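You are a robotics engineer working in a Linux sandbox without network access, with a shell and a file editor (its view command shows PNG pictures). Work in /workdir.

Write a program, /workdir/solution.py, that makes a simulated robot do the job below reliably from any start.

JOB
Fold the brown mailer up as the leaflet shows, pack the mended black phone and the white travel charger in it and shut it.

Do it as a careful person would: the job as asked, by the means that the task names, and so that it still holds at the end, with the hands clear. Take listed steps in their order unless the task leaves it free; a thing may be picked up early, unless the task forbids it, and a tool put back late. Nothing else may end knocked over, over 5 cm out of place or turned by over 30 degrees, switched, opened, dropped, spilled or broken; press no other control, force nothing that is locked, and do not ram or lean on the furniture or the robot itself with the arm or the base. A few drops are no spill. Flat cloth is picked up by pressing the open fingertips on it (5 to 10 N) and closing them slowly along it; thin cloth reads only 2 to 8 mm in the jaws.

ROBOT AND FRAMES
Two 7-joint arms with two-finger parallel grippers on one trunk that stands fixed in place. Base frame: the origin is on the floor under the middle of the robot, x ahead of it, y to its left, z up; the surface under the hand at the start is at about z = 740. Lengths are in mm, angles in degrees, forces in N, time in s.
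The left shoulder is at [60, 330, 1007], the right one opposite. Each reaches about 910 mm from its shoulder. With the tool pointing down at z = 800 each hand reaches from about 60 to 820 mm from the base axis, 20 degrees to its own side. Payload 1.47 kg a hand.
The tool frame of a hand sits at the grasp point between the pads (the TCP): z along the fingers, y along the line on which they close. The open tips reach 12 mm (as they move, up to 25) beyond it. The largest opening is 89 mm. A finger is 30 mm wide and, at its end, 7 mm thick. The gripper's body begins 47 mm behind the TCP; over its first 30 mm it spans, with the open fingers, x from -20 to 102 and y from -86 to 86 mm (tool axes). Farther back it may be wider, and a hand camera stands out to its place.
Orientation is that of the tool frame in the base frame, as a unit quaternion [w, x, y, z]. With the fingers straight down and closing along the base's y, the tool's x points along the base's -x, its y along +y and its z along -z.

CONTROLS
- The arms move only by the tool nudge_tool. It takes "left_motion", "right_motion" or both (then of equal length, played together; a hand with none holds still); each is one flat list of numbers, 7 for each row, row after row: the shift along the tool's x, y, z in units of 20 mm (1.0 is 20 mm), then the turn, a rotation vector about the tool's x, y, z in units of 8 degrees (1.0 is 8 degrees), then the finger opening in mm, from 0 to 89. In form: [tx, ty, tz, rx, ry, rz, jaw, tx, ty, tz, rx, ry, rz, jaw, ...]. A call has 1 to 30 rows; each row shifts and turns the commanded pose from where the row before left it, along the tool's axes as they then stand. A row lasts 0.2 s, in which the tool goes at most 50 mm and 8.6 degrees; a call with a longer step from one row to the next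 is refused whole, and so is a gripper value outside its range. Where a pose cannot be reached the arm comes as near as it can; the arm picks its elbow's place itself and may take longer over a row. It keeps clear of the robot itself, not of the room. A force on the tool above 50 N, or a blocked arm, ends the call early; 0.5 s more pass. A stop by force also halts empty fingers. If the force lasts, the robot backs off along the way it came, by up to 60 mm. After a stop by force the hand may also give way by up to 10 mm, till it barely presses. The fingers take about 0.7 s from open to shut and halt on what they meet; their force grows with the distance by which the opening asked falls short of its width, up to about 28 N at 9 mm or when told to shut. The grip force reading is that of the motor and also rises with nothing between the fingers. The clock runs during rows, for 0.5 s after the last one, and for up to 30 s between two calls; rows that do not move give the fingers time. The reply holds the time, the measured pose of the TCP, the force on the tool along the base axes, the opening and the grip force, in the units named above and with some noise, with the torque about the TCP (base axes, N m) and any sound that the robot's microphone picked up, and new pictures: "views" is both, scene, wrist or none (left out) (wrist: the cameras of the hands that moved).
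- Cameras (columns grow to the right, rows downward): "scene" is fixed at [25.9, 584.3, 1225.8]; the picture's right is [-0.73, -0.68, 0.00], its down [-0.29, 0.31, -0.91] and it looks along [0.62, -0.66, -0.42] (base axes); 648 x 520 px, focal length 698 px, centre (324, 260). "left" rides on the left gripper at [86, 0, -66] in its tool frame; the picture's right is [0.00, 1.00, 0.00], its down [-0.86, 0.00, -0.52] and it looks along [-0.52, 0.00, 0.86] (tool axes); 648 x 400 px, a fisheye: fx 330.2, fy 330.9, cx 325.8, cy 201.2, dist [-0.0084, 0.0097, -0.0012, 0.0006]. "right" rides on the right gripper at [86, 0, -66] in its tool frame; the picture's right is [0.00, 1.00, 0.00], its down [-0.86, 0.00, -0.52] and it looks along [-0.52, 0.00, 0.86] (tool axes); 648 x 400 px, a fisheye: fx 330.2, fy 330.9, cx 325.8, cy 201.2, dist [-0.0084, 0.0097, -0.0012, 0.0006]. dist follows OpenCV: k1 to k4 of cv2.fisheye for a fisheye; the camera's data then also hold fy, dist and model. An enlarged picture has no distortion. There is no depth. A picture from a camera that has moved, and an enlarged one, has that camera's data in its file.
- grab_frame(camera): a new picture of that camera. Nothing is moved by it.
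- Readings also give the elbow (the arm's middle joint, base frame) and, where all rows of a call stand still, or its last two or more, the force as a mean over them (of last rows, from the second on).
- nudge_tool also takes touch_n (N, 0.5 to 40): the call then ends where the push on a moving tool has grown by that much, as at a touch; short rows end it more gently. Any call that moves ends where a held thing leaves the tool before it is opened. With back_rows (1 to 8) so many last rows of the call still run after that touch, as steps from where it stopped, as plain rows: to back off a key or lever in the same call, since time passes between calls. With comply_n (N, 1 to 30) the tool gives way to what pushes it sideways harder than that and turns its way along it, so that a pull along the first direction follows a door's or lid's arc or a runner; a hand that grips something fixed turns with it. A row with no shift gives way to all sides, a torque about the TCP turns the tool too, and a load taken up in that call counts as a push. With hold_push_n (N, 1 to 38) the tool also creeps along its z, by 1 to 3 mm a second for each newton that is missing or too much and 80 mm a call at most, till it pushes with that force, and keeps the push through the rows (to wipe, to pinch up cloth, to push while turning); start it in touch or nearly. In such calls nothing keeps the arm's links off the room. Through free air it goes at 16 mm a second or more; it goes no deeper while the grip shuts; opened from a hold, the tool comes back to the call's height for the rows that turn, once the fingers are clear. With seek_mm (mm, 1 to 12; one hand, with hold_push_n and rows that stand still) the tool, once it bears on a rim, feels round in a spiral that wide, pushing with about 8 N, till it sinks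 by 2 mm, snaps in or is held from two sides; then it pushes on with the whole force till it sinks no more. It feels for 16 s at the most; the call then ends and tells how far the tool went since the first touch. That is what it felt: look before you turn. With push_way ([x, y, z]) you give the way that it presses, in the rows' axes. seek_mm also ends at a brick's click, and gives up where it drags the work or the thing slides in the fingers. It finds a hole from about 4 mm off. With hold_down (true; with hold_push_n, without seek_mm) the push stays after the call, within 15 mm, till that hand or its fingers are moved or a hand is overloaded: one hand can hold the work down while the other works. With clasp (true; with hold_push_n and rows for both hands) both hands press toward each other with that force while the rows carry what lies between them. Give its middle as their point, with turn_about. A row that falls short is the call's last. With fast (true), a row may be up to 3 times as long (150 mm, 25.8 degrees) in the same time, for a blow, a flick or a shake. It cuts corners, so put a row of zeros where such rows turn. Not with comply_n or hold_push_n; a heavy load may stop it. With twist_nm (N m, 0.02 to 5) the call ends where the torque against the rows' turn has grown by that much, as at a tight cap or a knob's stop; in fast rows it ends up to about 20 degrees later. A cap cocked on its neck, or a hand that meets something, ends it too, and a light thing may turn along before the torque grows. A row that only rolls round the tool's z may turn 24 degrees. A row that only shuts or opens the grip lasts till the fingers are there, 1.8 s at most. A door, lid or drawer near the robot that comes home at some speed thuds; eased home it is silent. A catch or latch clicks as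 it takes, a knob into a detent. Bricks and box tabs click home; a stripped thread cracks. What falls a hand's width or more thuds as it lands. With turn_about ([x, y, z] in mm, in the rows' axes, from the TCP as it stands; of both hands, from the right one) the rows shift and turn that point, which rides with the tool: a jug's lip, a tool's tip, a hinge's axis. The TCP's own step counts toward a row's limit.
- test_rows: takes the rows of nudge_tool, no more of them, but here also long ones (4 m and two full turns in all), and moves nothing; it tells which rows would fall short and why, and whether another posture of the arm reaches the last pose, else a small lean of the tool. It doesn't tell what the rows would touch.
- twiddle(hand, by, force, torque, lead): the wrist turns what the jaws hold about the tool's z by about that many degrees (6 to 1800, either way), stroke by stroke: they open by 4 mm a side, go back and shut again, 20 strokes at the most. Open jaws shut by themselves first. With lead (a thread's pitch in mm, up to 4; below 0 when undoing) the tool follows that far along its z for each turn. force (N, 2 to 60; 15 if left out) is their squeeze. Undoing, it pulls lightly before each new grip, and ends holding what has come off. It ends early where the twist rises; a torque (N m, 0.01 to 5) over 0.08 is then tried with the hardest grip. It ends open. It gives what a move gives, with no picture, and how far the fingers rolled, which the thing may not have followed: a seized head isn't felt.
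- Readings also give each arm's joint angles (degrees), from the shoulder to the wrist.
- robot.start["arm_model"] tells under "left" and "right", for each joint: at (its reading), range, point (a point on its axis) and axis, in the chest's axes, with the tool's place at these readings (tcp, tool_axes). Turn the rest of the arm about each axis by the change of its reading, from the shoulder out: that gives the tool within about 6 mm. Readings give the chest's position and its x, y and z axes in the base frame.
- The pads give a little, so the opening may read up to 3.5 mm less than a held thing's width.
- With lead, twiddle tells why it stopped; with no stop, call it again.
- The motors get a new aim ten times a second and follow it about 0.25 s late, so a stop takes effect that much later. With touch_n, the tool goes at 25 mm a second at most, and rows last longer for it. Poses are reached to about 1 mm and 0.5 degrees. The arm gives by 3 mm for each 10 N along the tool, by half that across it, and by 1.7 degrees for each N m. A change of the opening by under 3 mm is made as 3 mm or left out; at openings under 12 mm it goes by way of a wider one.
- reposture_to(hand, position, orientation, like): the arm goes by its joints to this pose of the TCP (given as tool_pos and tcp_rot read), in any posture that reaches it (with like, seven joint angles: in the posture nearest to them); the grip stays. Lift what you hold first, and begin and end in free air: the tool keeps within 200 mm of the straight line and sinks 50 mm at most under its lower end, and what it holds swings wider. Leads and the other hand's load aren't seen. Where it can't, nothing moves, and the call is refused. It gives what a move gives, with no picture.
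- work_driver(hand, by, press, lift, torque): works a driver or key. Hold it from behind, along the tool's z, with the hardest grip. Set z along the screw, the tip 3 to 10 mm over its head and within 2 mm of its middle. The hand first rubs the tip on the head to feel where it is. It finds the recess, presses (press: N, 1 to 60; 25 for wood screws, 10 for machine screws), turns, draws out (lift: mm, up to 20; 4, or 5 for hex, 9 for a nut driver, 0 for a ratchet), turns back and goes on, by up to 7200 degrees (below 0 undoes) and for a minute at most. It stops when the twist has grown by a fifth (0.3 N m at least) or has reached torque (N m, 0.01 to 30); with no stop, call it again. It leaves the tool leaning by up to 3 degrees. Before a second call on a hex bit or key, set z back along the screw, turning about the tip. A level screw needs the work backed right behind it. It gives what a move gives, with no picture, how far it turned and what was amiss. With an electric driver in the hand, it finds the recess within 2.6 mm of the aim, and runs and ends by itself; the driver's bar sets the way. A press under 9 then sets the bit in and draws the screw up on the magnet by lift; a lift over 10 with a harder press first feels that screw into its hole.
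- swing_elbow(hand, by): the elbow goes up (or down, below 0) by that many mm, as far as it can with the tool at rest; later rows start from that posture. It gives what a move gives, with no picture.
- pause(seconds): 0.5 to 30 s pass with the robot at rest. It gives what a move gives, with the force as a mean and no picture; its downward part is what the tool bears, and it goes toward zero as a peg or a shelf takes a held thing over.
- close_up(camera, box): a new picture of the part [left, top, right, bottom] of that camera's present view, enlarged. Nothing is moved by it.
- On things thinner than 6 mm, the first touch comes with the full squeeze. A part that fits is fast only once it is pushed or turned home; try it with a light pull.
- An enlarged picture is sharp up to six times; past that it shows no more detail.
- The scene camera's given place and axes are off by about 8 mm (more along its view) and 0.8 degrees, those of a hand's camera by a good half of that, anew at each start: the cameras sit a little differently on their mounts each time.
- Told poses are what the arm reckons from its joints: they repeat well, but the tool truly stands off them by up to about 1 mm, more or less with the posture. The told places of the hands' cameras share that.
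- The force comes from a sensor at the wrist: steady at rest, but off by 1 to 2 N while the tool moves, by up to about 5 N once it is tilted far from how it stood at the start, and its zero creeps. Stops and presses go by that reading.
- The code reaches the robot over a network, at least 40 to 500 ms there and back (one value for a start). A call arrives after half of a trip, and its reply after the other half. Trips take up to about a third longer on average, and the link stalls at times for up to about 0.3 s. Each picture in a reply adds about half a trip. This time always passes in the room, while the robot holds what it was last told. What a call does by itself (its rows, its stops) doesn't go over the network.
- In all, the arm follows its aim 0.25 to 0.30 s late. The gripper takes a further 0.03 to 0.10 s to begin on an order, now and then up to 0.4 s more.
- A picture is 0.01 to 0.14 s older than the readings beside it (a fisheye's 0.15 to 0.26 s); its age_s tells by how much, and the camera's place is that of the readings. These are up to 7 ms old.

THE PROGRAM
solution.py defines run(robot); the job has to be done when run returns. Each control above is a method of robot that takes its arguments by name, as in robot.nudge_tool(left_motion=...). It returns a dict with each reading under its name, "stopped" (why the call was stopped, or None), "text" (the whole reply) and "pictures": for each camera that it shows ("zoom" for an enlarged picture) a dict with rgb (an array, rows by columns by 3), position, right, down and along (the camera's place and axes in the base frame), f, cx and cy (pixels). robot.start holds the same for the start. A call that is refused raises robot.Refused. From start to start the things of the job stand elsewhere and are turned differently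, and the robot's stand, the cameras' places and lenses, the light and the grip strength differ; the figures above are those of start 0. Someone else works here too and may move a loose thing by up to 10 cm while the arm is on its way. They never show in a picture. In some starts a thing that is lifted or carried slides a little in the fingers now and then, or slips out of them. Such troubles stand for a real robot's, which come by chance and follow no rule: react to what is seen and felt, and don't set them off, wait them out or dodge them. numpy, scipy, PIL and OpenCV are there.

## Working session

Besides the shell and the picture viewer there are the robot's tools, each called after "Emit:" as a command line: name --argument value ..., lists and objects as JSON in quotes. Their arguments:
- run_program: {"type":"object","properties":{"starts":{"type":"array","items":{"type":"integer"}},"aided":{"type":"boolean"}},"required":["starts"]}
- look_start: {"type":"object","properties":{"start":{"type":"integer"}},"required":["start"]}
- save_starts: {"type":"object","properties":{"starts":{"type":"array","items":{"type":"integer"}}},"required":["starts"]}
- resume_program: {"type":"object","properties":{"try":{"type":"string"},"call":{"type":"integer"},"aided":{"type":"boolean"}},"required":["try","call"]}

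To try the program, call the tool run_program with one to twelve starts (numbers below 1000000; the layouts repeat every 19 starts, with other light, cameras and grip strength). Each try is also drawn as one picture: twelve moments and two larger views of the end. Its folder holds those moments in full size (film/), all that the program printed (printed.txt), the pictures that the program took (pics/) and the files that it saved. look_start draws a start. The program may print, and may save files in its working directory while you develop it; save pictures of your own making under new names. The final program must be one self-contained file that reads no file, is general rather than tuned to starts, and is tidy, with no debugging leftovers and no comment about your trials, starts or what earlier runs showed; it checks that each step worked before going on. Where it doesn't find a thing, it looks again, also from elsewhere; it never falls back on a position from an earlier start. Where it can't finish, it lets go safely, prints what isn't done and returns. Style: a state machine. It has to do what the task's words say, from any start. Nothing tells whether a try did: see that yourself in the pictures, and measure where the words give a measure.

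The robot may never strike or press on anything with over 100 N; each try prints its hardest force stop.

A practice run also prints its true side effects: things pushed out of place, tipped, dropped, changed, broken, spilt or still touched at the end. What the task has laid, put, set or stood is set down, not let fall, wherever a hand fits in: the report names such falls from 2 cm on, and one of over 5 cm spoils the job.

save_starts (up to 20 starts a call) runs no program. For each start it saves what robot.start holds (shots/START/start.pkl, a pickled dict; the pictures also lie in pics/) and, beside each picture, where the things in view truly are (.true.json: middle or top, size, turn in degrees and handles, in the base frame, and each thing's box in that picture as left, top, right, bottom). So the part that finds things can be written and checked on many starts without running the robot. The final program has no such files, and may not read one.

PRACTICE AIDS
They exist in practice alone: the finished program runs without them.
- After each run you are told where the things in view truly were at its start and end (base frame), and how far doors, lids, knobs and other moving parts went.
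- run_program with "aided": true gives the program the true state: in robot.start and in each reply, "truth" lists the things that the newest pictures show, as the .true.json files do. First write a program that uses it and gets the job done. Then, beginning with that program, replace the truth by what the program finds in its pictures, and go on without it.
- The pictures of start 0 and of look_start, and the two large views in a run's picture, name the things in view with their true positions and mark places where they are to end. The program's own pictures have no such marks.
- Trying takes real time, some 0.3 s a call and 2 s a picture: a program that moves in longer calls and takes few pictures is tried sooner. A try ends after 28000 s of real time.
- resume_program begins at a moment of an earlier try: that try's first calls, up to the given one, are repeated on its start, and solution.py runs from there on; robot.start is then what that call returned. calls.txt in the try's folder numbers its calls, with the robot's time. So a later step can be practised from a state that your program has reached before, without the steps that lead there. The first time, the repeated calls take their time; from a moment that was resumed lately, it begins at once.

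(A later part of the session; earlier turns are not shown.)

View /tmp/m.png

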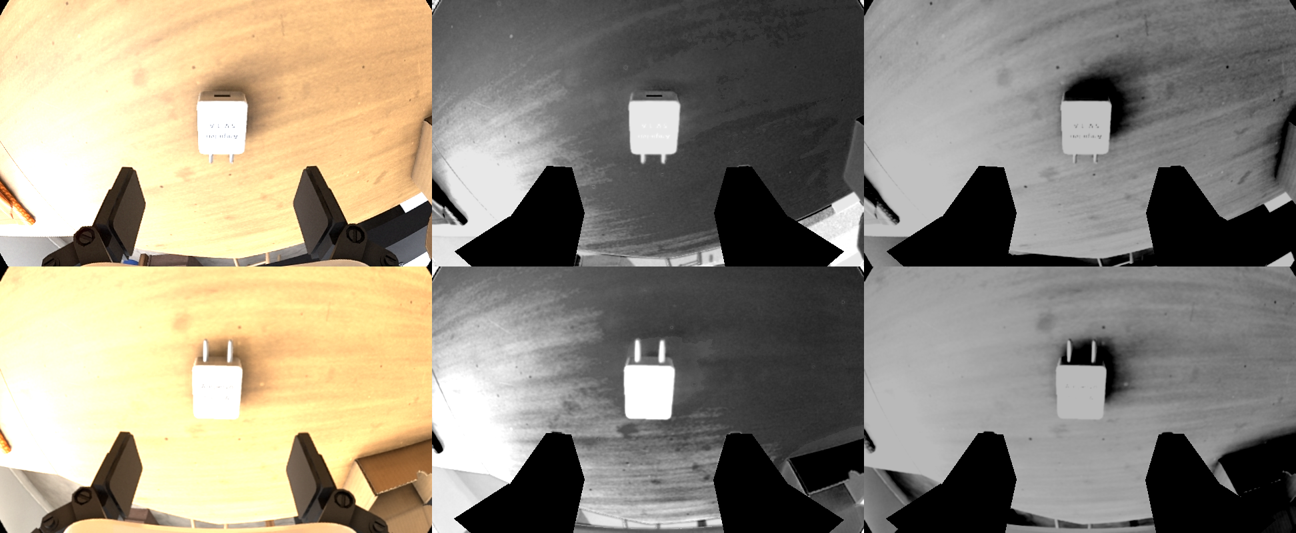

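```bash
cd /workdir/dev; ls; wc -l *.py; cat mk.sh; cat sight.py
```

```text
aid.py
clr.py
core.py
dbg.py
geo.py
kin.py
load.py
mk.sh
mkres.py
mock.py
old
sight.py
steps.py
sub.py
track.py
xlib.py
   58 aid.py
   55 clr.py
  321 core.py
   39 dbg.py
   32 geo.py
   30 kin.py
   23 load.py
   19 mkres.py
   51 mock.py
  240 sight.py
  698 steps.py
    6 sub.py
  142 track.py
  106 xlib.py
 1820 total
#!/bin/bash
# mk.sh final | mk.sh dev [extra.py]
cd /workdir/dev
if [ "$1" = final ]; then cat core.py sight.py track.py steps.py > /workdir/solution.py; else cat core.py sight.py track.py steps.py dbg.py aid.py $2 > /workdir/solution.py; fi
python3 -m py_compile /workdir/solution.py


# Finding the blank and the things

def panels():
    """The blank's panels: parent, a point and the axis of the hinge, and the outline when flat."""
    def rect(u0, u1, v0, v1):
        return [(u0, v0), (u1, v0), (u1, v1), (u0, v1)]

    out = {"base": (None, (0, 0), X, rect(-88.3, 88.3, -51.5, 51.5)),
           "back": ("base", (0, 51.5), X, rect(-85, 85, 51.5, 112.5)),
           "front": ("base", (0, -51.5), -X, rect(-85, 85, -112.5, -51.5)),
           "lid": ("back", (0, 112.5), X, rect(-77, 77, 112.5, 212)),
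           "tuck": ("lid", (0, 212), X, [(-73, 212), (73, 212), (73, 250), (57, 268), (-57, 268), (-73, 250)])}
    ear = [(85, 55), (129, 55), (132, 58.5), (132, 95), (107, 109.5), (85, 111)]
    wing = [(77, 115), (100, 123), (118, 140), (129.5, 158), (129.5, 188), (77, 206)]
    for h, s in SIGN.items():
        for name, parent, u, outline in (
                ("back ear", "back", 85, ear), ("front ear", "front", 85, np.multiply(ear, (1, -1))),
                ("wing", "lid", 77, wing), ("wall", "base", 88.3, rect(88.3, 149.5, -53, 53)),
                ("ridge", h + " wall", 149.5, rect(149.5, 156, -50, 50)),
                ("lining", h + " ridge", 156, [(156, -50), (215, -46), (215, 46), (156, 50)])):
            out[f"{h} {name}"] = (parent, (s * u, 0), -s * Y, np.multiply(outline, (s, 1)))
    return {name: (parent, vec(*at, 1.5), axis, cv2.convexHull(np.float32(outline))[:, 0].astype(float))
            for name, (parent, at, axis, outline) in out.items()}


PANELS = panels()
# Length, width and height of the top face's body, and whether it is lighter or darker than the wood.
THINGS = {"phone": (110, 48, 16, -1), "charger": (50, 38, 22, 1)}
# What hides the view: sections of a finger from its pad and tip, and blocks of the gripper (x, half width, z).
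FINGER = (((-5, 3), (9, 3), (15, -36), (-6, -40)), ((-6, -36), (15, -32), (34, -56), (-10, -58)))
GRIPPER = (((-28, 28), 58, (-44, -90)), ((-60, 42), 50, (-85, -135)), ((30, 108), 18, (-58, -125)),
           ((-45, 45), 45, (-135, -190)))


def within(outline, points):
    """How deep the points lie inside a convex outline; below 0 outside."""
    along = np.roll(outline, -1, 0) - outline
    inward = along[:, ::-1] * (-1, 1) / np.linalg.norm(along, axis=1, keepdims=True)
    return (points[..., :2] @ inward.T - (outline * inward).sum(1)).min(-1)


def border(outline, pitch=5.0):
    """Points along a convex outline, and the outward direction at each."""
    points, normals = [], []
    for a, b in zip(outline, np.roll(outline, -1, 0)):
        n = int(np.linalg.norm(b - a) / pitch)
        points += [(*(a + (b - a) * (i + 0.5) / n), 0) for i in range(n)]
        normals += [unit((b[1] - a[1], a[0] - b[0], 0))] * n
    return np.array(points), np.array(normals)


def rim():
    """The flat blank's outline against the table."""
    points, normals = (np.vstack(a) for a in zip(*(border(panel[3]) for panel in PANELS.values())))
    bare = np.all([within(p[3], points + k * normals) < -0.5 for p in PANELS.values() for k in (4, 8)], 0)
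    return points[bare], normals[bare]


class View:
    """A picture of a hand's camera. `grey` is about 0 on the wood, 0.2 on card and 0.6 on uncoloured things."""

    def __init__(self, picture, hand, pose, other=None):
        self.data, self.hand, self.R = picture, hand, pose.R
        self.rgb = picture["rgb"].astype(np.float32) + 4
        soft = cv2.GaussianBlur(self.rgb, (0, 0), 0.7)
        self.light = np.log(soft.mean(-1))
        red, green, blue = np.moveaxis(np.log(soft), -1, 0)
        # Where red is burnt out, it follows from how green stands to blue.
        self.grey = blue - np.where(soft[..., 0] > 255, np.maximum(red, green + 0.75 * (green - blue)), red)
        warm = self.grey < np.percentile(self.grey, 15) + 0.25
        self.grey -= np.percentile(self.grey[warm], 40)
        self.light -= np.median(self.light[warm])
        hidden = np.zeros(self.grey.shape, np.uint8)
        for P in filter(None, (pose, other)):
            y, z = P.jaw / 2, tip_reach(P.jaw)
            parts = [[(x, side * (y + a), z + b) for x in (-18, 18) for a, b in section]
                     for side in (1, -1) for section in FINGER]
            if P is other:
                parts += [[(x, y, z) for x in xs for y in (-w, w) for z in zs] for xs, w, zs in GRIPPER]
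            for corners in parts:
                points = P.p + np.array(corners) @ P.R.T
                if ((points - picture["position"]) @ picture["along"]).min() > 5:
                    pixels = np.int32(np.clip(self.project(points, np.zeros(6)), -5000, 5000))
                    cv2.fillConvexPoly(hidden, cv2.convexHull(pixels), 1)
        self.hidden = hidden > 0
        self.grey[self.hidden] = self.light[self.hidden] = np.nan

    def place(self, mount):
        """The camera's position and axes, put right by the mount's shift and turn."""
        axes = np.array([self.data[k] for k in ("right", "down", "along")])
        return self.data["position"] + self.R @ mount[:3], axes @ turn(self.R @ np.radians(mount[3:])).T

    def project(self, points, mount):
        position, axes = self.place(mount)
        x, y, z = np.moveaxis((points - position) @ axes.T, -1, 0)
        c = self.data
        if "dist" in c:
            r = np.hypot(x, y) + 1e-9
            a = np.arctan2(r, z)
            k = a * np.polyval([*c["dist"][::-1], 1], a * a) / r
        else:
            k = 1 / np.maximum(z, 1e-3)
        return np.stack([c["cx"] + c["f"] * k * x, c["cy"] + c.get("fy", c["f"]) * k * y], -1)


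def sample(image, uv):
    """The image's values at these pixels; NaN outside it."""
    return ndimage.map_coordinates(image, [uv[..., 1], uv[..., 0]], order=1, cval=np.nan)


class Plan:
    """A grid over the table, seen from above."""

    def __init__(self, low, high, cell):
        self.low, self.cell = np.array(low, float), cell
        self.xy = np.stack(np.meshgrid(*(np.arange(a, b, cell) for a, b in zip(low, high)), indexing="ij"), -1)
        self.shape = self.xy.shape[:2]

    def at(self, z):
        return np.dstack([self.xy, np.full(self.shape, z)])

    def index(self, points):
        return np.round((np.asarray(points)[..., :2] - self.low) / self.cell).astype(np.int32)

    def distance(self, mask):
        """How far each cell is from the mask."""
        return ndimage.distance_transform_edt(~mask) * self.cell


class Sight:
    """Finds things in views; learns how the cameras sit from the flat blank."""

    def __init__(self):
        self.mount = {h: np.zeros(6) for h in HANDS}

    def pixels(self, view, points):
        return view.project(points, self.mount[view.hand])

    def search_flat(self, views):
        """The pose at which the flat blank's outline best matches steps from wood to card."""
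        plan = Plan((150, -600), (950, 600), 4)
        slope, seen = np.zeros((2, *plan.shape)), np.zeros(plan.shape)
        for view in views:
            grey = sample(view.grey, self.pixels(view, plan.at(TABLE + 2)))
            good = ndimage.binary_erosion(grey < 0.4, iterations=2)
            grey = np.where(grey < 0.4, grey, 0.1)
            for i, order in enumerate(((1, 0), (0, 1))):
                slope[i] += good * np.clip(ndimage.gaussian_filter(grey, 1.2, order) / 0.05, -1, 1)
            seen += good
        slope = np.float32(ndimage.gaussian_filter(slope / np.sqrt(np.maximum(seen, 1)), (0, 0.8, 0.8)))
        points, normals = rim()
        stencil, best = Plan((-280, -280), (280 + plan.cell, 280 + plan.cell), plan.cell), (-1.0, None)
        for yaw in range(0, 360, 3):
            kernel = np.zeros((2, *stencil.shape), np.float32)
            for i in range(2):
                np.add.at(kernel[i], tuple(stencil.index(points @ rot(Z, yaw).T).T), -(normals @ rot(Z, yaw).T)[:, i])
            score = sum(cv2.filter2D(s, -1, k, borderType=cv2.BORDER_CONSTANT) for s, k in zip(slope, kernel))
            top = np.unravel_index(score.argmax(), score.shape)
            if score[top] / len(points) > best[0]:
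                best = score[top] / len(points), Frame((*plan.xy[top], TABLE), yaw)
        return best[1]

    def flat_edges(self, view, box, reach):
        """Where the steps from card to wood are: model points, their pixels, and the direction across per mm."""
        points, normals = rim()
        facing = (box.local(view.place(self.mount[view.hand])[0]) - points) * normals
        points = points + np.where(facing.sum(1) > 0, 1.5, 3.0)[:, None] * Z
        offsets = np.arange(-reach - 4, reach + 4.1, 0.5)
        strip = (points[:, None, None] + normals[:, None, None] * offsets[:, None, None]
                 + np.cross(Z, normals)[:, None, None] * np.arange(-2, 3)[:, None])
        uv = self.pixels(view, box.world(strip))
        profile = sample(view.grey, uv).mean(2)
        good = profile.max(1) < 0.45
        fall = -ndimage.gaussian_filter1d(profile, 2.5, order=1)[:, 7:-7]
        i = np.clip(np.nan_to_num(fall).argmax(1), 1, fall.shape[1] - 2)
        rows = np.arange(len(i))
        a, b, c = (fall[rows, i + k] for k in (-1, 0, 1))
        good &= (b > 0.008) & (b >= a) & (b >= c)
        across, along = (uv[rows, i + 8, 2] - uv[rows, i + 6, 2]), uv[rows, i + 7, 3] - uv[rows, i + 7, 1]
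        found = uv[rows, i + 7, 2] + across * (0.25 * (a - c) / np.minimum(a - 2 * b + c, -1e-9))[:, None]
        normal = along[:, ::-1] * (1, -1)
        normal /= np.linalg.norm(normal, axis=1, keepdims=True)
        return points[good], found[good], normal[good]

    def calibrate(self, views, box):
        """Refines the blank's pose and the cameras' mounts; returns the pose and how many points agree."""
        def unpack(x):
            return Frame((x[0], x[1], TABLE), x[2]), dict(zip(HANDS, x[3:].reshape(2, 6)))

        def misfit(x):
            frame, mounts = unpack(x)
            out = [((view.project(frame.world(points), mounts[view.hand]) - found) * normal).sum(1)
                   for view, (points, found, normal) in zip(views, edges)]
            return np.concatenate(out + [x[3:] / np.tile((6, 6, 6, 0.6, 0.6, 0.6), 2)])

        x = np.r_[box.o[:2], box.yaw, np.zeros(12)]
        for reach in (12, 8, 4, 3):
            box, self.mount = unpack(x)
            edges = [self.flat_edges(view, box, reach) for view in views]
            x = least_squares(misfit, x, loss="cauchy", f_scale=reach / 4, x_scale="jac").x
        box, self.mount = unpack(x)
        return box, int((np.abs(misfit(x)) < 1.5).sum())

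    def bare(self, views, plan):
        """The cells that most views show as wood or flat card."""
        votes = np.zeros(plan.shape)
        for view in views:
            uv = self.pixels(view, plan.at(TABLE))
            grey = sample(view.grey, uv)
            votes += np.where((abs(grey) < 0.32) & (sample(view.light, uv) > -0.8), 1.1, -1.0 * np.isfinite(grey))
        labels, _ = ndimage.label(ndimage.binary_opening(votes > 0, iterations=2))
        return labels == np.bincount(labels[labels > 0], minlength=2)[1:].argmax() + 1

    def thing(self, views, name, plan, allowed=True, floor=0.0, least=0.5):
        """Finds the phone or the charger by its top face; returns a frame with u along it, and its width."""
        length, width, height, shade = THINGS[name]
        stencil = Plan((-72, -72), (72 + plan.cell, 72 + plan.cell), plan.cell).at(0)
        best = (least, None)
        for across, top, penalty in ((width, height, 0), (height, width, 0.1)):
            uvs = [self.pixels(view, plan.at(TABLE + floor + top)) for view in views]
            grey = np.fmin.reduce([sample(view.grey, uv) for view, uv in zip(views, uvs)])
            light = np.fmax.reduce([sample(view.light, uv) for view, uv in zip(views, uvs)])
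            plain = np.float32(np.clip((np.nan_to_num(grey, nan=0.3) - 0.18) / 0.3, 0, 1))
            own = plain * np.float32(np.where(np.nan_to_num(light) * shade > 0, 1, 0.6 if shade < 0 else 0))
            around = own if floor > 10 else plain

            def match(yaw):
                u, v, _ = np.moveaxis(np.abs(stencil @ rot(Z, yaw)), -1, 0)
                out = np.maximum(u - length / 2, v - across / 2)
                inner = np.float32(np.clip(0.5 - out / plan.cell, 0, 1))
                ring = (1 - inner) * (out < 12)
                score = cv2.filter2D(own, -1, inner / inner.sum()) - cv2.filter2D(around, -1, ring / ring.sum())
                cell = np.unravel_index((score * allowed).argmax(), score.shape)
                return (score * allowed)[cell] - penalty, (Frame((*plan.xy[cell], TABLE + floor), yaw), across)

            rough = max(map(match, range(0, 180, 12)), key=lambda m: m[0])[1][0].yaw
            best = max([best, *map(match, np.arange(rough - 7.5, rough + 8, 1.5))], key=lambda m: m[0])
        return best[1]
```

```bash
cd /workdir/dev; cat steps.py | head -520
```

```text
# The job

FOUND, SURE = 0.042, 0.06  # how well the edges agree if the mailer is found, and if no wider search is needed
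LID = -12.0  # the lid's angle while its flaps are creased
FLOORS = {"phone": 3, "charger": 19}  # the height on which each thing lies in the mailer
# Creasing a side wall's ridge: where the shut fingers are across the mailer, and their height.
RIDGE = ((160, 60), (115, 80), (93, 84), (82, 83), (73, 79), (67, 72), (64, 66))
# Rolling its lining in: the same for the inner finger, then the lean and the opening.
ROLLING = ((175, 80, 45, 55), (110, 88, 45, 55), (65, 88, 45, 55), (52, 84, 42, 54), (46, 68, 25, 49), (48, 46, 12, 43),
           (58, 28, 0, 33), (60, 12, 0, 31))
# Creasing a flap of the lid: the front finger ahead of the lid and beyond the hinge, and the opening.
CREASE = ((-22, 66, 46), (-22, 42, 46), (20, 36, 48), (34, 18, 52), (38, -4, 52), (35, -18, 42), (26, -29, 30))
RELEASE = ((26, -29, 30), (35, -18, 42), (38, 10, 52), (38, 70, 52))
# The last squeeze. The tuck flap gets less of it: the lid holds only while that flap springs against the front wall.
SQUEEZE = {"right wing": (15, -34, 18), "left wing": (15, -34, 18), "tuck": (21, -31, 25)}
# Shutting: the lid's angle, how far the hand lags behind it, how deep the rear finger is down the lid, the opening.
SHUTTING = np.array([(-40, 0, 19, 36), (5, 0, 19, 36), (20, 0, 19, 36), (30, 8, 24, 36), (40, 15, 28, 36),
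                     (48, 20, 30, 36), (55, 25, 32, 36), (68, 36, 34, 36), (73, 57, 33, 36), (79, 79, 32, 42),
                     (88, 96, 32, 42)])
# The same for setting the fingers astride the lid, and how far the rear one stays off it.
ASTRIDE = np.array([(0, 0, 6, 50, 12), (50, 45, 35, 60, 3), (70, 56, 33, 46, 3), (88, 96, 32, 46, 3)])


def on_arc(angle, r, off=0.0, u=0.0):
    """The point r from a flap's hinge with the flap at this angle, `off` beneath its middle plane."""
    return vec(u, r * cosd(angle) + off * sind(angle), 1.5 + r * sind(angle) - off * cosd(angle))


def pad(F, at, tilt, jaw=40):
    """An open hand outside a flap, leaning outwards, with the edge of its outer pad at `at`."""
    return F.pose(at, lean(tilt, Y), X, jaw, side=Y, by=jaw / 2)


def on_lid(angle, u, s, d=0.0):
    """The point s along the lid and d under it, with the lid this far shut."""
    return vec(u, 51.5, 62.5) + rot(X, angle) @ vec(0, -d, s)


def between(a, b, steps):
    """Frames on the way from a to b."""
    return [Frame(a.o + (b.o - a.o) * k, a.yaw + (b.yaw - a.yaw) * k) for k in np.arange(1, steps + 1) / steps]


class Job:
    """What is known of the scene, and one method for each state of the work."""

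    def __init__(self, robot):
        self.robot, self.H = robot, Hands(robot)
        self.sight = Sight()
        self.plan = Plan((150, -750), (950, 750), 3)
        self.box = Frame((500, 0, TABLE), 0)
        self.angle, self.hoped, self.feared = dict.fromkeys(PANELS, 0.0), {}, {}
        self.things, self.packed = dict.fromkeys(THINGS), set()
        self.holder = self.holds = self.edge = self.bare = None

    def next_state(self):
        """The first piece of work that the mailer, as last seen, still needs."""
        if self.edge is None:
            return "survey"
        a = self.angle

        def short_of(least, *flaps):
            return min(a[flap] for flap in flaps) < least

        def astray(goal):
            return np.linalg.norm(self.box.o - goal.o) > 25 or abs(wrap(self.box.yaw - goal.yaw)) > 8

        flat, open_front, open_lid = a["back"] < 30, a["front"] < 45, a["lid"] < 15
        needs = {
            "clear_area": short_of(82, "left wall", "right wall") and any(map(self.in_the_way, THINGS)),
            "drag_blank": flat and astray(self.swing_frame(0)) and astray(self.drag_frame()) and not self.forks_fit(),
            "turn_blank": flat and astray(self.swing_frame(0)),
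            "raise_tuck": flat and short_of(14, "tuck"),
            "back_wall": open_front and short_of(66, "back"),
            "front_wall": short_of(70, "front"),
            "place_box": open_lid and astray(self.box_frame()),
            "right_ears": a["right wall"] < 45 and short_of(72, "right back ear", "right front ear"),
            "left_ears": a["left wall"] < 45 and short_of(72, "left back ear", "left front ear"),
            "left_wall": short_of(82, "left wall") or short_of(60, "left lining"),
            "right_wall": short_of(82, "right wall") or short_of(60, "right lining"),
            "pack_phone": "phone" not in self.packed,
            "pack_charger": "charger" not in self.packed,
            "right_wing": open_lid and a["left wing"] < 45 and short_of(78, "right wing"),
            "tuck_flap": open_lid and a["left wing"] < 45 and short_of(72, "tuck"),
            "left_wing": open_lid and short_of(78, "left wing"),
            "shut_lid": short_of(85, "lid") or short_of(70, "tuck"),
        }
        return next((state for state, needed in needs.items() if needed), "done")

    # Looking and getting about

    def move(self, **goals):
        standing = max(self.angle["back"], self.hoped.get("back", 0)) > 30
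        self.H.travel(goals, TABLE + (245 if standing else 130), self.box.o[1])

    def perch(self, h, cam=X, out=150):
        """The pose from which a hand looks at the mailer."""
        at = vec(min(self.box.o[0] + 60 * cam[0], 600), self.box.o[1] + out * SIGN[h], TABLE + 250)
        return Pose(at, tool_axes(-Z, cam), 14)

    def picture(self, h):
        return View(self.robot.grab_frame(camera=h)["pictures"][h], h, self.H.read(h), self.H.read(OTHER[h]))

    def look(self, *hands):
        """Finds the mailer and its flaps' angles, whether or not the last step did what was hoped."""
        views = [self.picture(h) for h in hands]
        match = Match(self.sight, views)
        beliefs = [{**self.angle, **self.hoped}] + [{**self.angle, **self.feared}] * bool(self.hoped)
        doubtful = list(self.hoped)
        box, angle, agreement = match.fit(self.box, beliefs, doubtful, False)
        if agreement < SURE and len(views) > 1:
            flat = beliefs[0]["back"] < 30
            start = self.sight.search_flat(views) if flat else self.box
            wider = match.fit(start, beliefs, doubtful, not flat)
            if wider[2] > agreement:
                box, angle, agreement = wider
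        if agreement < FOUND:
            raise Trouble("the mailer cannot be made out")
        # A hand that holds the mailer tells its place better than the cameras do.
        if not self.holder or np.linalg.norm(box.o - self.box.o) > 5 or abs(box.yaw - self.box.yaw) > 2.5:
            self.box = box
        if self.holds == "lid":
            angle["lid"] = LID
        self.angle, self.hoped, self.feared = angle, {}, {}
        if len(views) > 1:
            self.watch_things(views)

    def watch_things(self, views):
        """Notes which things have come into the mailer, and where the others lie."""
        for name, floor in FLOORS.items():
            if name not in self.packed and min(self.angle["left wall"], self.angle["right wall"]) > 45:
                plan = Plan(self.box.o[:2] - 120, self.box.o[:2] + 120, 2)
                inside = (np.abs(self.box.local(plan.at(0))[..., :2]) < (60, 35)).all(-1)
                if self.sight.thing(views, name, plan, inside, floor):
                    self.packed.add(name)
            if name not in self.packed and self.things[name]:
                last = self.things[name][0].o[:2]
                seen = self.on_table(views, name, Plan(last - 180, last + 180, 3), least=0.65)
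                self.things[name] = seen or self.things[name]

    def on_table(self, views, name, plan, least=0.5):
        """Finds a thing within the plan, but only well inside the free table top, clear of the leaflet."""
        inside = self.plan.distance(self.plan.distance(self.bare) > 50) > 90
        allowed = sample(np.float32(inside), self.plan.index(plan.xy)[..., ::-1]) > 0.5
        return self.sight.thing(views, name, plan, allowed, least=least)

    def stand_back(self):
        """Lets go of the mailer and looks at it with both hands, from a second side if need be."""
        self.let_go()
        self.move(left=self.perch("left"), right=self.perch("right"))
        try:
            self.look(*HANDS)
        except Trouble:
            self.move(left=self.perch("left", Y, 125), right=self.perch("right", -Y, 125))
            self.look(*HANDS)

    def check_with(self, h):
        self.move(**{h: self.perch(h)})
        self.look(h)

    def pinch_pose(self, B, h, v, z, jaw):
        return B.mirrored(SIGN[h]).pose((0, v - 51.5, z), lean(12, X), X).opened(jaw)

    def pinch(self, h, out=150):
        """Has a hand hold the mailer down by its front wall, while the other waits this far out."""
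        H, other = self.H, OTHER[h]
        self.let_go()
        self.move(**{other: self.perch(other, out=out), h: self.perch(h, SIGN[h] * Y)})
        self.look(*HANDS)
        z, clear_of_tuck = 36 if self.packed else 28, -70 if self.angle["tuck"] > 50 else -8
        way = [self.pinch_pose(self.box, h, *at, 44) for at in ((clear_of_tuck, 80), (-8, 80), (-8, z), (0, z))]
        self.move(**{h: way[0]})
        self.holder, self.holds = h, "wall"
        H.go(h, *way[1:], step=20)
        if not 0.8 < H.grip(h, 0) < 6:
            raise Trouble("the fingers missed the front wall")
        self.angle["front"] = 90
        H.touch(h, -6 * Z, step=1, newtons=4)

    def hold_wall(self, h):
        if (self.holder, self.holds) != (h, "wall"):
            self.pinch(h)
            self.look(OTHER[h])

    def hold_lid(self):
        """Has the left hand hold the lid from the side, leaning a little back."""
        if self.holds == "lid":
            return
        if self.holder:
            self.stand_back()
        L = rot(X, LID)
        clamp = self.box.pose(on_lid(LID, 63, 58), L @ lean(75, X), -L @ Z).opened(70)
        self.move(left=clamp.shifted(-90 * clamp.R[:, 2]))
        self.holder, self.holds = "left", "lid"
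        self.H.go("left", clamp, step=20)
        if not 0.8 < self.H.grip("left", 0) < 6:
            raise Trouble("the fingers missed the lid")
        self.angle["lid"] = LID
        self.look("right")

    def let_go(self):
        H, h, holds = self.H, self.holder, self.holds
        self.holder = self.holds = None
        if h:
            H.grip(h, 44)
            at, ahead = H.aim[h], self.box.way(-Y)
            if holds == "lid":
                H.go(h, at.shifted(-90 * at.R[:, 2]))
            else:
                H.go(h, *[at.shifted(v * ahead + z * Z) for v, z in ((6, 0), (6, 56), (60, 60))], step=25)

    def come_clear(self):
        """Sets down what a hand carries, and takes the hands off whatever they touch."""
        H, carrier = self.H, self.H.laden
        H.laden = None
        for h in HANDS:
            H.sync(h)
        if carrier and H.width(carrier) > 10:
            H.touch(carrier, (TABLE - H.aim[carrier].tip[2]) * Z, step=4)
            H.grip(carrier, H.width(carrier) + 8)
        for h in HANDS:
            if h != self.holder and H.aim[h].tip[2] < TABLE + 200:
                with suppress(Trouble):
                    H.lift({h: -30 * H.aim[h].R[:, 2] + 5 * Z})
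        self.let_go()

    def recover(self):
        self.come_clear()
        if self.edge is not None:
            self.stand_back()

    def land(self, h, pose, newtons, **options):
        """Sets the fingertips down at the pose and presses."""
        H = self.H
        H.go(h, pose.shifted(7 * Z))
        if not H.touch(h, -16 * Z, step=2.5, newtons=max(3, newtons / 3)):
            raise Trouble("the fingers met nothing")
        if newtons > 8:
            H.shift(h, -0.2 * newtons * Z, step=1.5)
        H.push(h, -Z, newtons, [H.aim[h]] * (3 if newtons < 8 else 6), **options)

    def prise(self, h, F, length, u, least, angle):
        """Takes a flat flap up by friction on its edge, so that it stays a little raised; returns its hinge as felt."""
        H = self.H
        for newtons in (least, least + 1.5, least + 3):
            H.go(h, pad(F, (u, length + 7, 7), 9))
            free = H.force(h)
            self.land(h, pad(F, (u, length + 7, 0), 9), 3)
            ahead = 7.0
            for _ in range(10):
                H.shift(h, F.way(-ahead * Y), step=2)
                _, back, up = (H.force(h) - free) @ F.M
                missing = newtons - back + 0.3 * max(up, 0)
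                if missing < 1.5:
                    break
                ahead = min(3.0, missing / 2)
            origin = H.aim[h].shifted(-F.way(on_arc(0, length)))
            arc = [origin.shifted(F.way(on_arc(a, length - a / 30))) for a in np.arange(3, angle + 3, 3)]
            H.play({h: arc[:8]})
            held = (H.force(h) - free) @ F.way(unit(on_arc(22, 1e3))) > 0.35 * newtons
            if held:
                H.play({h: arc[8:]})
            H.lift({h: F.way((0, 40, 8))})
            if held:
                slid = F.local(origin.tip)[1] - F.local(pad(F, (u, 0, 0), 9).tip)[1] + 4 + newtons / 3
                return Frame(F.world(slid * Y), F.yaw, F.mirror)
        raise Trouble("the flap's edge slips off the finger")

    # The flat blank

    def survey(self):
        """Finds the blank, the things and the table's front edge, and learns how the cameras sit."""
        views = [self.picture(h) for h in HANDS]
        for cams in ((Y, -Y), (X, X)):
            self.H.travel({h: self.perch(h, cam) for h, cam in zip(HANDS, cams)}, TABLE + 245, self.box.o[1])
            views += [self.picture(h) for h in HANDS]
        self.box, count = self.sight.calibrate(views, self.sight.search_flat(views))
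        if count < 400:
            self.box = Frame(np.clip(self.box.o, (420, -120, 0), (560, 120, TABLE)), 0)
            raise Trouble("the blank cannot be made out")
        self.bare = self.sight.bare(views, self.plan)
        fronts = self.plan.xy[self.bare.argmax(0), 0, 0][self.bare.any(0) & (np.abs(self.plan.xy[0, :, 1] + 100) < 350)]
        self.edge = max(fronts, key=lambda x: (np.abs(fronts - x) < 4).sum())
        self.things = {name: self.on_table(views, name, self.plan) for name in THINGS}

    def swing_frame(self, yaw, u=103):
        """Where the blank should lie at this yaw, for both wings to be on the table and in reach."""
        near = u * abs(cosd(yaw)) + (163 if sind(yaw) > 0 else 77) * sind(yaw)
        x = max(np.clip(480, self.edge + 112, self.edge + 175), self.edge + 9 + near)
        aside = 22 + max(0, x - 480) * (2 if cosd(yaw) < 0 else 0.4)
        return Frame(vec(x, -aside * cosd(yaw), TABLE) - rot(Z, yaw) @ (42 * Y), yaw)

    def drag_frame(self):
        return self.swing_frame(self.box.yaw, 135)

    def swing_path(self):
        yaw = wrap(self.box.yaw)
        start = Frame(self.box.o, yaw)
        path = [self.swing_frame(a) for a in np.linspace(yaw, 0, int(abs(yaw) / 3) + 2)]
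        return between(start, path[0], int(np.linalg.norm(path[0].o - start.o) / 10) + 1) + path[1:]

    def box_frame(self):
        """Where the mailer is finished: with the lid towards the robot."""
        return Frame((np.clip(470, self.edge + 76, self.edge + 210), 30, TABLE), 90)

    def work_area(self):
        """The cells that the mailer and the fingers will pass over."""
        def rect(u, v0, v1):
            return [(-u, v0), (u, v0), (u, v1), (-u, v1)]

        flat, last = self.swing_frame(0), self.box_frame()
        shapes = [(last, rect(290, -125, 125))]
        if self.angle["front"] < 30:
            shapes.append((flat, rect(60, -235, 380)))
        if self.angle["back"] < 30:
            frames = [self.box, *between(self.box, self.drag_frame(), 20), *self.swing_path()]
            blank = rect(218, -53, 53), rect(132, -113, 113), rect(150, 105, 220), rect(75, 200, 268)
            shapes += [(F, r) for F in frames for r in blank]
        shapes += [(F, r) for F in between(flat, last, 20) for r in (rect(218, -53, 53), rect(132, -75, 75))]
        area = np.zeros(self.plan.shape, np.uint8)
        for F, corners in shapes:
            cv2.fillConvexPoly(area, self.plan.index(F.world(np.c_[corners, np.zeros(4)]))[:, ::-1].copy(), 1)
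        return area > 0

    def hand_for(self, point):
        return "left" if point[1] > self.box.o[1] else "right"

    def grasp_pose(self, h, T, width, z, jaw):
        cam = X if T.way(X) @ rot(Z, 40 * SIGN[h])[:, 0] > 0 else -X
        return T.pose((0, 0, z), -Z, cam, width).opened(jaw)

    def glance(self, h, name, around, radius):
        return self.on_table([self.picture(h)], name, Plan(around[:2] - radius, around[:2] + radius, 1.5))

    def seek(self, name, last):
        """Looks for a thing from above where it was last seen, then from other places."""
        for spot in last + [vec(self.edge + 180, y, TABLE) for y in (-330, 330, -80, 80)]:
            h = self.hand_for(spot)
            at = vec(min(spot[0], 600), spot[1] - 50 * SIGN[h], TABLE + 250)
            self.move(**{h: Pose(at, tool_axes(-Z, -SIGN[h] * Y), 89), OTHER[h]: self.perch(OTHER[h], out=330)})
            seen = self.glance(h, name, spot, 220)
            if seen:
                return seen
        raise Trouble(f"the {name} is nowhere to be seen")

    def hover(self, name):
        """Brings a hand right over a thing, and returns the hand. The thing's place counts as unknown till then."""
        seen, self.things[name], last = self.things[name], None, []
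        for _ in range(4):
            T, width = seen or self.seek(name, last)
            h, last = self.hand_for(T.o), [T.o]
            self.move(**{h: self.grasp_pose(h, T, width, 75, 89)})
            seen = self.glance(h, name, T.o, 130)
            if seen and np.linalg.norm(seen[0].o - T.o) < 15:
                self.things[name] = seen
                return h
        raise Trouble(f"the {name} cannot be made out")

    def take(self, h, name):
        H, (T, width) = self.H, self.things[name]
        H.go(h, self.grasp_pose(h, T, width, 36, width + 30))
        grasp = self.grasp_pose(h, T, width, 7, width + 30)
        if H.go(h, grasp.shifted(-6 * Z), step=5, touch_n=5):
            raise Trouble(f"the fingers met the {name} from above")
        H.go(h, grasp)
        if abs(H.grip(h, 0) - width) > 5:
            H.grip(h, width + 30)
            raise Trouble(f"the fingers missed the {name}")
        H.laden = h

    def room(self, name):
        """How clear of the work area the thing would be with its middle at each cell."""
        (T, width), length = self.things[name], THINGS[name][0] + 20
        clear = self.plan.distance(self.work_area())
        body = np.array([(u, v, 0) for u in np.linspace(-length, length, 5) / 2 for v in (-width / 2, width / 2)])
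        offsets = self.plan.index(T.o) - self.plan.index(T.world(body))
        return np.min([np.roll(clear, offset, (0, 1)) for offset in offsets], 0)

    def in_the_way(self, name):
        return not self.things[name] or self.room(name)[tuple(self.plan.index(self.things[name][0].o))] < 6

    def clear_area(self):
        """Moves a thing that is in the way to the nearest free place."""
        H, name = self.H, next(filter(self.in_the_way, THINGS))
        self.let_go()
        h = self.hover(name)
        T, width = self.things[name]
        if self.in_the_way(name):
            away = np.linalg.norm(self.plan.xy - T.o[:2], axis=-1)
            free = self.plan.distance(~ndimage.binary_fill_holes(self.bare))
            lacking = (20 - self.room(name), (115 - free) / 4, 30 - spare_reach(h, self.plan.at(TABLE + 25)),
                       self.plan.xy[..., 0] - self.edge - 370)
            cost = away + 20 * np.maximum(lacking, 0).sum(0)
            shift = vec(*self.plan.xy[np.unravel_index(cost.argmin(), cost.shape)] - T.o[:2], 0)
            self.take(h, name)
            H.go(h, H.aim[h].shifted(12 * Z), H.aim[h].shifted(12 * Z + shift), step=20)
            H.touch(h, -20 * Z)
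            H.laden = None
            H.grip(h, width + 25)
            H.lift({h: 80 * Z})
            self.things[name] = Frame(T.o + shift, T.yaw), width
        self.stand_back()

    def fork(self, F, h, u, z, side):
        """An open hand astride a wing of the lid."""
        return F.pose((side * SIGN[h] * (u + 15), 162.3, z), -Z, -side * SIGN[h] * X, 72)

    def forks_fit(self):
        B = self.box
        side = 1 if sind(B.yaw) > 0 else -1
        poses = {h: self.fork(B, h, 120, 0, side) for h in HANDS}
        pads = [p.p + p.R @ (15, y, 0) for p in poses.values() for y in (-43, 43)]
        return min(spare_reach(h, p.p) for h, p in poses.items()) > 0 and min(p[0] for p in pads) > self.edge + 5

    def drag_blank(self):
        """Draws the blank nearer under a fingertip, which slides on it for part of the way."""
        H, B = self.H, self.box
        h = "left" if B.o[1] > 0 else "right"
        shift = self.drag_frame().o - B.o
        shift *= min(1.5, 100 / np.linalg.norm(shift))
        spot = Pose(B.world((0, 30, 3 + tip_reach(0))) - 0.2 * shift, tool_axes(-Z, X), 0)
        self.move(**{h: spot.shifted(30 * Z), OTHER[h]: self.perch(OTHER[h], out=330)})
        self.land(h, spot, 6)
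        H.push(h, -Z, 6, H.path(h, [H.aim[h].shifted(shift)], step=5))
        H.lift({h: 30 * Z})
        self.stand_back()

    def turn_blank(self):
        H, B = self.H, self.box
        side = 1 if sind(B.yaw) > 0 else -1
        H.travel({h: self.fork(B, h, 120, 9, side) for h in HANDS}, TABLE + 120, B.world((0, 160, 0))[1])
        z = {}
        for h in HANDS:
            H.touch(h, -16 * Z)
            z[h] = min(0, B.local(H.aim[h].tip)[2]) - 1.2
        H.go_both({h: [self.fork(B, h, u, z[h], side) for u in (120, 103)] for h in HANDS}, step=8)
        path = self.swing_path()
        H.play({h: [self.fork(F, h, 103, z[h], side) for F in path] for h in HANDS})
        H.go_both({h: [self.fork(path[-1], h, 108, height, side) for height in (10, 40)] for h in HANDS})
        self.box = path[-1]
        self.stand_back()

    # Back and front walls

    def raise_tuck(self):
        H, B = self.H, self.box
        tuck = Frame(B.world((0, 212, 0)), B.yaw)
        H.travel({"left": pad(tuck, (0, 64, 40), 9), "right": B.pose((0, 150, 40), lean(35, -Y), X)},
                 TABLE + 100, B.world((0, 120, 0))[1])
        self.land("right", B.pose((0, 150, 5), lean(35, -Y), X), 18, hold_down=True)
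        self.hoped = {"tuck": 27}
        self.prise("left", tuck, 56, 0, least=8, angle=60)
        H.lift({"right": 30 * Z})
        self.look("left")

    def back_wall(self):
        H, B = self.H, self.box
        H.travel({"left": B.pose((0, 310, 50), lean(9, Y), X), "right": B.pose((0, -28, 50), lean(35, -Y), X)},
                 TABLE + (50 if self.angle["back"] < 10 else 245), B.world((0, 120, 0))[1])
        H.go_both({"left": [B.pose((0, 290, 30), lean(38, Y), X)], "right": [B.pose((0, -28, 40), lean(55, -Y), X)]})
        self.land("right", B.pose((0, -28, 9), lean(55, -Y), X), 20, hold_down=True)
        F = Frame(B.world((0, 51.5, 0)), B.yaw)

        def at(a, r, tilt, off=5):
            return F.pose(on_arc(a, r, off), lean(tilt, Y), X)

        H.go("left", at(2, 235, 38, 2), at(2, 207, 38, 2), step=12)
        self.hoped = {"back": 90, "lid": LID, "tuck": 22, "left back ear": -28, "right back ear": -28}
        H.go("left", *[at(a, np.interp(a, (0, 50), (207, 190)), 38) for a in range(8, 105, 8)], step=25)
        H.go("left", at(100, 48, 35), step=20)
        arc = [at(a, 48, np.interp(a, (100, 140), (35, 15)), 3) for a in range(85, 166, 10)]
        H.go("left", *arc[2:], step=10)
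        H.wait(10)
        H.go("left", *arc[::-1], F.pose((0, 80, 70), lean(35, Y), X), step=15)
        H.lift({"right": 40 * Z + B.way(-40 * Y)})
        self.stand_back()

    def front_wall(self):
        H, B = self.H, self.box
        F = Frame(B.world((0, -51.5, 0)), B.yaw + 180, -1)
        hold = B.pose((-20, 19, 10), lean(28, -X), -X)
        self.move(right=pad(F, (-25, 110, 60), 9), left=hold.shifted(B.way((0, -35, 95))))
        H.go("left", hold.shifted(85 * Z))
        self.land("left", hold, 22, hold_down=True)
        self.angle["back"], self.hoped = 80, {"front": 86, "left front ear": -10, "right front ear": -10}
        if self.angle["front"] < 12:
            F = self.prise("right", F, 61, -26, least=11, angle=48)

        def at(a, r, tilt):
            return pad(F, on_arc(a, r, 1.5, 35), tilt)

        H.go("right", at(6, 75, 30), at(6, 55, 30), step=12)
        arc = [at(a, np.interp(a, (6, 70), (55, 48)), np.interp(a, (80, 140), (30, 20))) for a in range(12, 163, 10)]
        H.go("right", *arc[:-3], step=10)
        H.go("right", *arc[-3:], step=4, touch_n=12)
        H.wait(10)
        H.go("right", *arc[-3:6:-1], arc[6].shifted(60 * Z), step=15)
        H.lift({"left": 240 * Z})
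        self.stand_back()

    def place_box(self):
        """Slides the mailer by its front wall to where it is finished."""
        H, goal = self.H, self.box_frame()
        self.pinch("left", out=260)
        B, z = Frame(self.box.o, goal.yaw - wrap(goal.yaw - self.box.yaw)), 36 if self.packed else 28
        frames = between(B, goal, int(abs(goal.yaw - B.yaw) / 5) + 10)
        H.play({"left": [self.pinch_pose(F, "left", 0, z, 0) for F in frames]})
        self.box = goal
        H.touch("left", -6 * Z, step=1, newtons=4)
        self.check_with("right")

    # Ears and side walls

    def ears(self, h):
        self.hold_wall(OTHER[h])
        H, S = self.H, self.box.mirrored(SIGN[h])

        def at(u, v, z=17):
```

```bash
cat /tmp/rp4.py; cat /tmp/replay.py; cat /tmp/ev.py
```

```text
import sys,glob,json,pickle,numpy as np
from PIL import Image
src=open('/workdir/solution.py').read().replace('        return best[1]\n\n\n# Following','        SC[0]=best[0]; return best[1]\n\n\n# Following')
SC=[0]; exec(src)
exec(open('/tmp/replay.py').read().split("if __name__")[0].split('\n',3)[3])
def survey(V):
    J=Job.__new__(Job); J.sight=Sight(); J.plan=Plan((150,-750),(950,750),3)
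    J.box,J.count=J.sight.calibrate(V,J.sight.search_flat(V)); J.bare=J.sight.bare(V,J.plan)
    fronts = J.plan.xy[J.bare.argmax(0), 0, 0][J.bare.any(0) & (np.abs(J.plan.xy[0, :, 1] + 100) < 350)]
    J.edge = max(fronts, key=lambda x: (np.abs(fronts - x) < 4).sum()); return J
if sys.argv[1]=='105':
    P='/workdir/runs/071_start105/pics/'; views=[]
    for a,b,jaw in (('001_left','002_right',89),('009_left','010_right',14),('016_left','018_right',14)):
        da,db=load(P+a+'.png'),load(P+b+'.png'); pa,pb=pose(da,jaw),pose(db,jaw); views+=[View(da,'left',pa,pb),View(db,'right',pb,pa)]
    J=survey(views); print(J.box.o,J.box.yaw,J.count,J.edge,J.sight.mount)
    for n in THINGS: t=J.on_table(views,n,J.plan); print(n,t[0].o,round(SC[0],2))
    last=t[0].o[:2]
    for n,vs in pairs('071_start105'):
        if 20<n<350:
            t=J.on_table(vs,'charger',Plan(last-180,last+180,3),0.3); s=SC[0]
            t1=J.on_table(vs[:1],'charger',Plan(last-130,last+130,1.5),0.3)
            print(n,t and t[0].o,round(s,2),'left alone',t1 and t1[0].o,round(SC[0],2))
    Image.fromarray(np.uint8(J.bare*128.+127.*(J.plan.distance(J.plan.distance(J.bare) > 75) > 100))[::-1,::-1]).save('/tmp/m.png')
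else:
  for run in sorted(glob.glob('/workdir/runs/070_*'))[::2]:
    fs=sorted(glob.glob(run+'/look*.pkl'))
    for gain in (2.0,2.3):
        def mk(d):
            out=[]
            for v in d['views']:
                p=dict(v[0]); g=gain*150/np.percentile(p['rgb'][...,0],70); p['rgb']=np.uint8(np.clip(p['rgb']*g,0,255))
                out.append(View(p,v[1],Pose(*v[2:]),Pose(*d['hands'][OTHER[v[1]]]) if d['tag']=='look' else None))
            return out
        d=pickle.load(open(fs[0],'rb')); V=mk(d); J=survey(V)
        tr=lambda d,n:[np.array(t['centre'][:2]) for k,t in d['truth'].items() if n in k][0]
        s=f"{run[14:]} g{gain} clip{max(float((v.rgb[...,0]>=258).mean()) for v in V[4:]):.2f} n{J.count} box{np.linalg.norm(J.box.o[:2]-d['box'][0][:2]):.1f} edge{J.edge-d['edge']:.0f}"
        for n in THINGS:
            t=J.on_table(V,n,J.plan); s+=f" {n[0]}:{SC[0]:.2f}/"+(f"{np.linalg.norm(t[0].o[:2]-tr(d,n)):.0f}" if t else 'None')
        for f in fs[1:]:
            d=pickle.load(open(f,'rb'))
            if d['tag'] in THINGS:
                n=d['tag']; V=mk(d)[-1:]; c=d['hands'][V[0].hand][0][:2]
                t=J.on_table(V,n,Plan(c-130,c+130,1.5)); s+=f" {n[0]}{SC[0]:.2f}/"+(f"{np.linalg.norm(t[0].o[:2]-tr(d,n)):.0f}" if t else 'None')
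            elif d['step'] in('pack_phone','pack_charger') and len(d['views'])>1 and d['tag']=='look':
                V=mk(d)[-2:]; B=Frame(*d['guess']); n=d['step'][5:]
                plan=Plan(B.o[:2]-120,B.o[:2]+120,2); inside=(np.abs(B.local(plan.at(0))[...,:2])<(60,35)).all(-1)
                J.sight.thing(V,n,plan,inside,FLOORS[n],least=0); s+=f" in-{n[0]}{SC[0]:.2f}"
        print(s,flush=True)
import sys,glob,json,numpy as np
from PIL import Image
sys.path.insert(0,'/workdir'); from solution import *
np.set_printoptions(precision=0,suppress=True)
def load(f):
    d=json.load(open(f[:-4]+'.json')); d={k:(np.array(v) if isinstance(v,list) else v) for k,v in d.items()}
    d['rgb']=np.array(Image.open(f).convert('RGB')); return d
def pose(d,jaw=14):
    A=np.array([[0,1,0],[-0.857,0,-0.515],[-0.515,0,0.857]]); W=np.array([d['right'],d['down'],d['along']]); R=W.T@A
    R=Rotation.from_matrix(R).as_matrix()
    return Pose(d['position']-R@(86,0,-66),R,jaw)
def pairs(run):
    fs=[f for f in sorted(glob.glob(f'/workdir/runs/{run}/pics/*.png')) if 'scene' not in f]
    num=lambda f:int(f.split('/')[-1][:3])
    for a,b in zip(fs,fs[1:]):
        if 'left' in a and 'right' in b and num(b)-num(a)==1:
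            da,db=load(a),load(b); pa,pb=pose(da),pose(db)
            yield num(a),[View(da,'left',pa,pb),View(db,'right',pb,pa)]
if __name__=='__main__':
    S=Sight(); last=np.array([539,268.])
    for n,views in pairs('071_start105'):
        seen=S.thing(views,'charger',Plan(last-180,last+180,3),least=0.65)
        if seen: last=seen[0].o[:2]
        print(n, seen and (seen[0].o,seen[0].yaw,seen[1]))
import sys,glob,pickle,numpy as np,types,re
which=sys.argv[1]
src=open('/workdir/solution.py' if which=='new' else '/workdir/dev/old/071/solution.py').read().replace('        return best[1]\n\n\n# Following','        SC[0]=best[0]; return best[1]\n\n\n# Following')
SC=[0]; exec(src)
def mkviews(d): return [View(v[0],v[1],Pose(*v[2:]),Pose(*d['hands'][OTHER[v[1]]]) if d['tag']=='look' else None) for v in d['views']]
for run in sorted(glob.glob('/workdir/runs/066_*')+glob.glob('/workdir/runs/060_*')+glob.glob('/workdir/runs/070_*')):
    fs=sorted(glob.glob(run+'/look*.pkl')); d=pickle.load(open(fs[0],'rb'))
    V=mkviews(d); J=Job.__new__(Job); J.sight=Sight(); J.plan=Plan((150,-750),(950,750),3)
    box,count=J.sight.calibrate(V,J.sight.search_flat(V)); J.bare=J.sight.bare(V,J.plan)
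    find=(lambda V,n,p,least=0.5: J.on_table(V,n,p,least)) if which=='new' else (lambda V,n,p,least=0.5: J.sight.thing(V,n,p,ndimage.binary_fill_holes(J.bare) if p is J.plan else True,least=least))
    tr=lambda d,n:[np.array(t['centre'][:2]) for k,t in d['truth'].items() if n in k][0]
    clip=[float((v.rgb[...,0]>=258).mean()) for v in V[4:]]
    s=f"{run[14:]} clip{max(clip):.2f} n{count} box{np.linalg.norm(box.o[:2]-d['box'][0][:2]):.1f}"
    for n in THINGS:
        t=find(V,n,J.plan); s+=f" {n[0]}:{SC[0]:.2f}/"+(f"{np.linalg.norm(t[0].o[:2]-tr(d,n)):.0f}" if t else 'None')
    s+=' |'
    for f in fs[1:]:
        d=pickle.load(open(f,'rb'))
        if d['tag'] in THINGS:
            n=d['tag']; V=mkviews(d)[-1:]; c=V[0].data['position'][:2]; c=d['hands'][V[0].hand][0][:2]
            t=find(V,n,Plan(c-130,c+130,1.5)); s+=f" {n[0]}{SC[0]:.2f}/"+(f"{np.linalg.norm(t[0].o[:2]-tr(d,n)):.0f}" if t else 'None')
        elif d['step'] in('pack_phone','pack_charger') and len(d['views'])>1 and d['tag']=='look':
            V=mkviews(d)[-2:]; B=Frame(*d['guess']); n=d['step'][5:]
            plan=Plan(B.o[:2]-120,B.o[:2]+120,2); inside=(np.abs(B.local(plan.at(0))[...,:2])<(60,35)).all(-1)
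            J.sight.thing(V,n,plan,inside,FLOORS[n],least=0); s+=f" in-{n[0]}{SC[0]:.2f}"
    print(s,flush=True)
```

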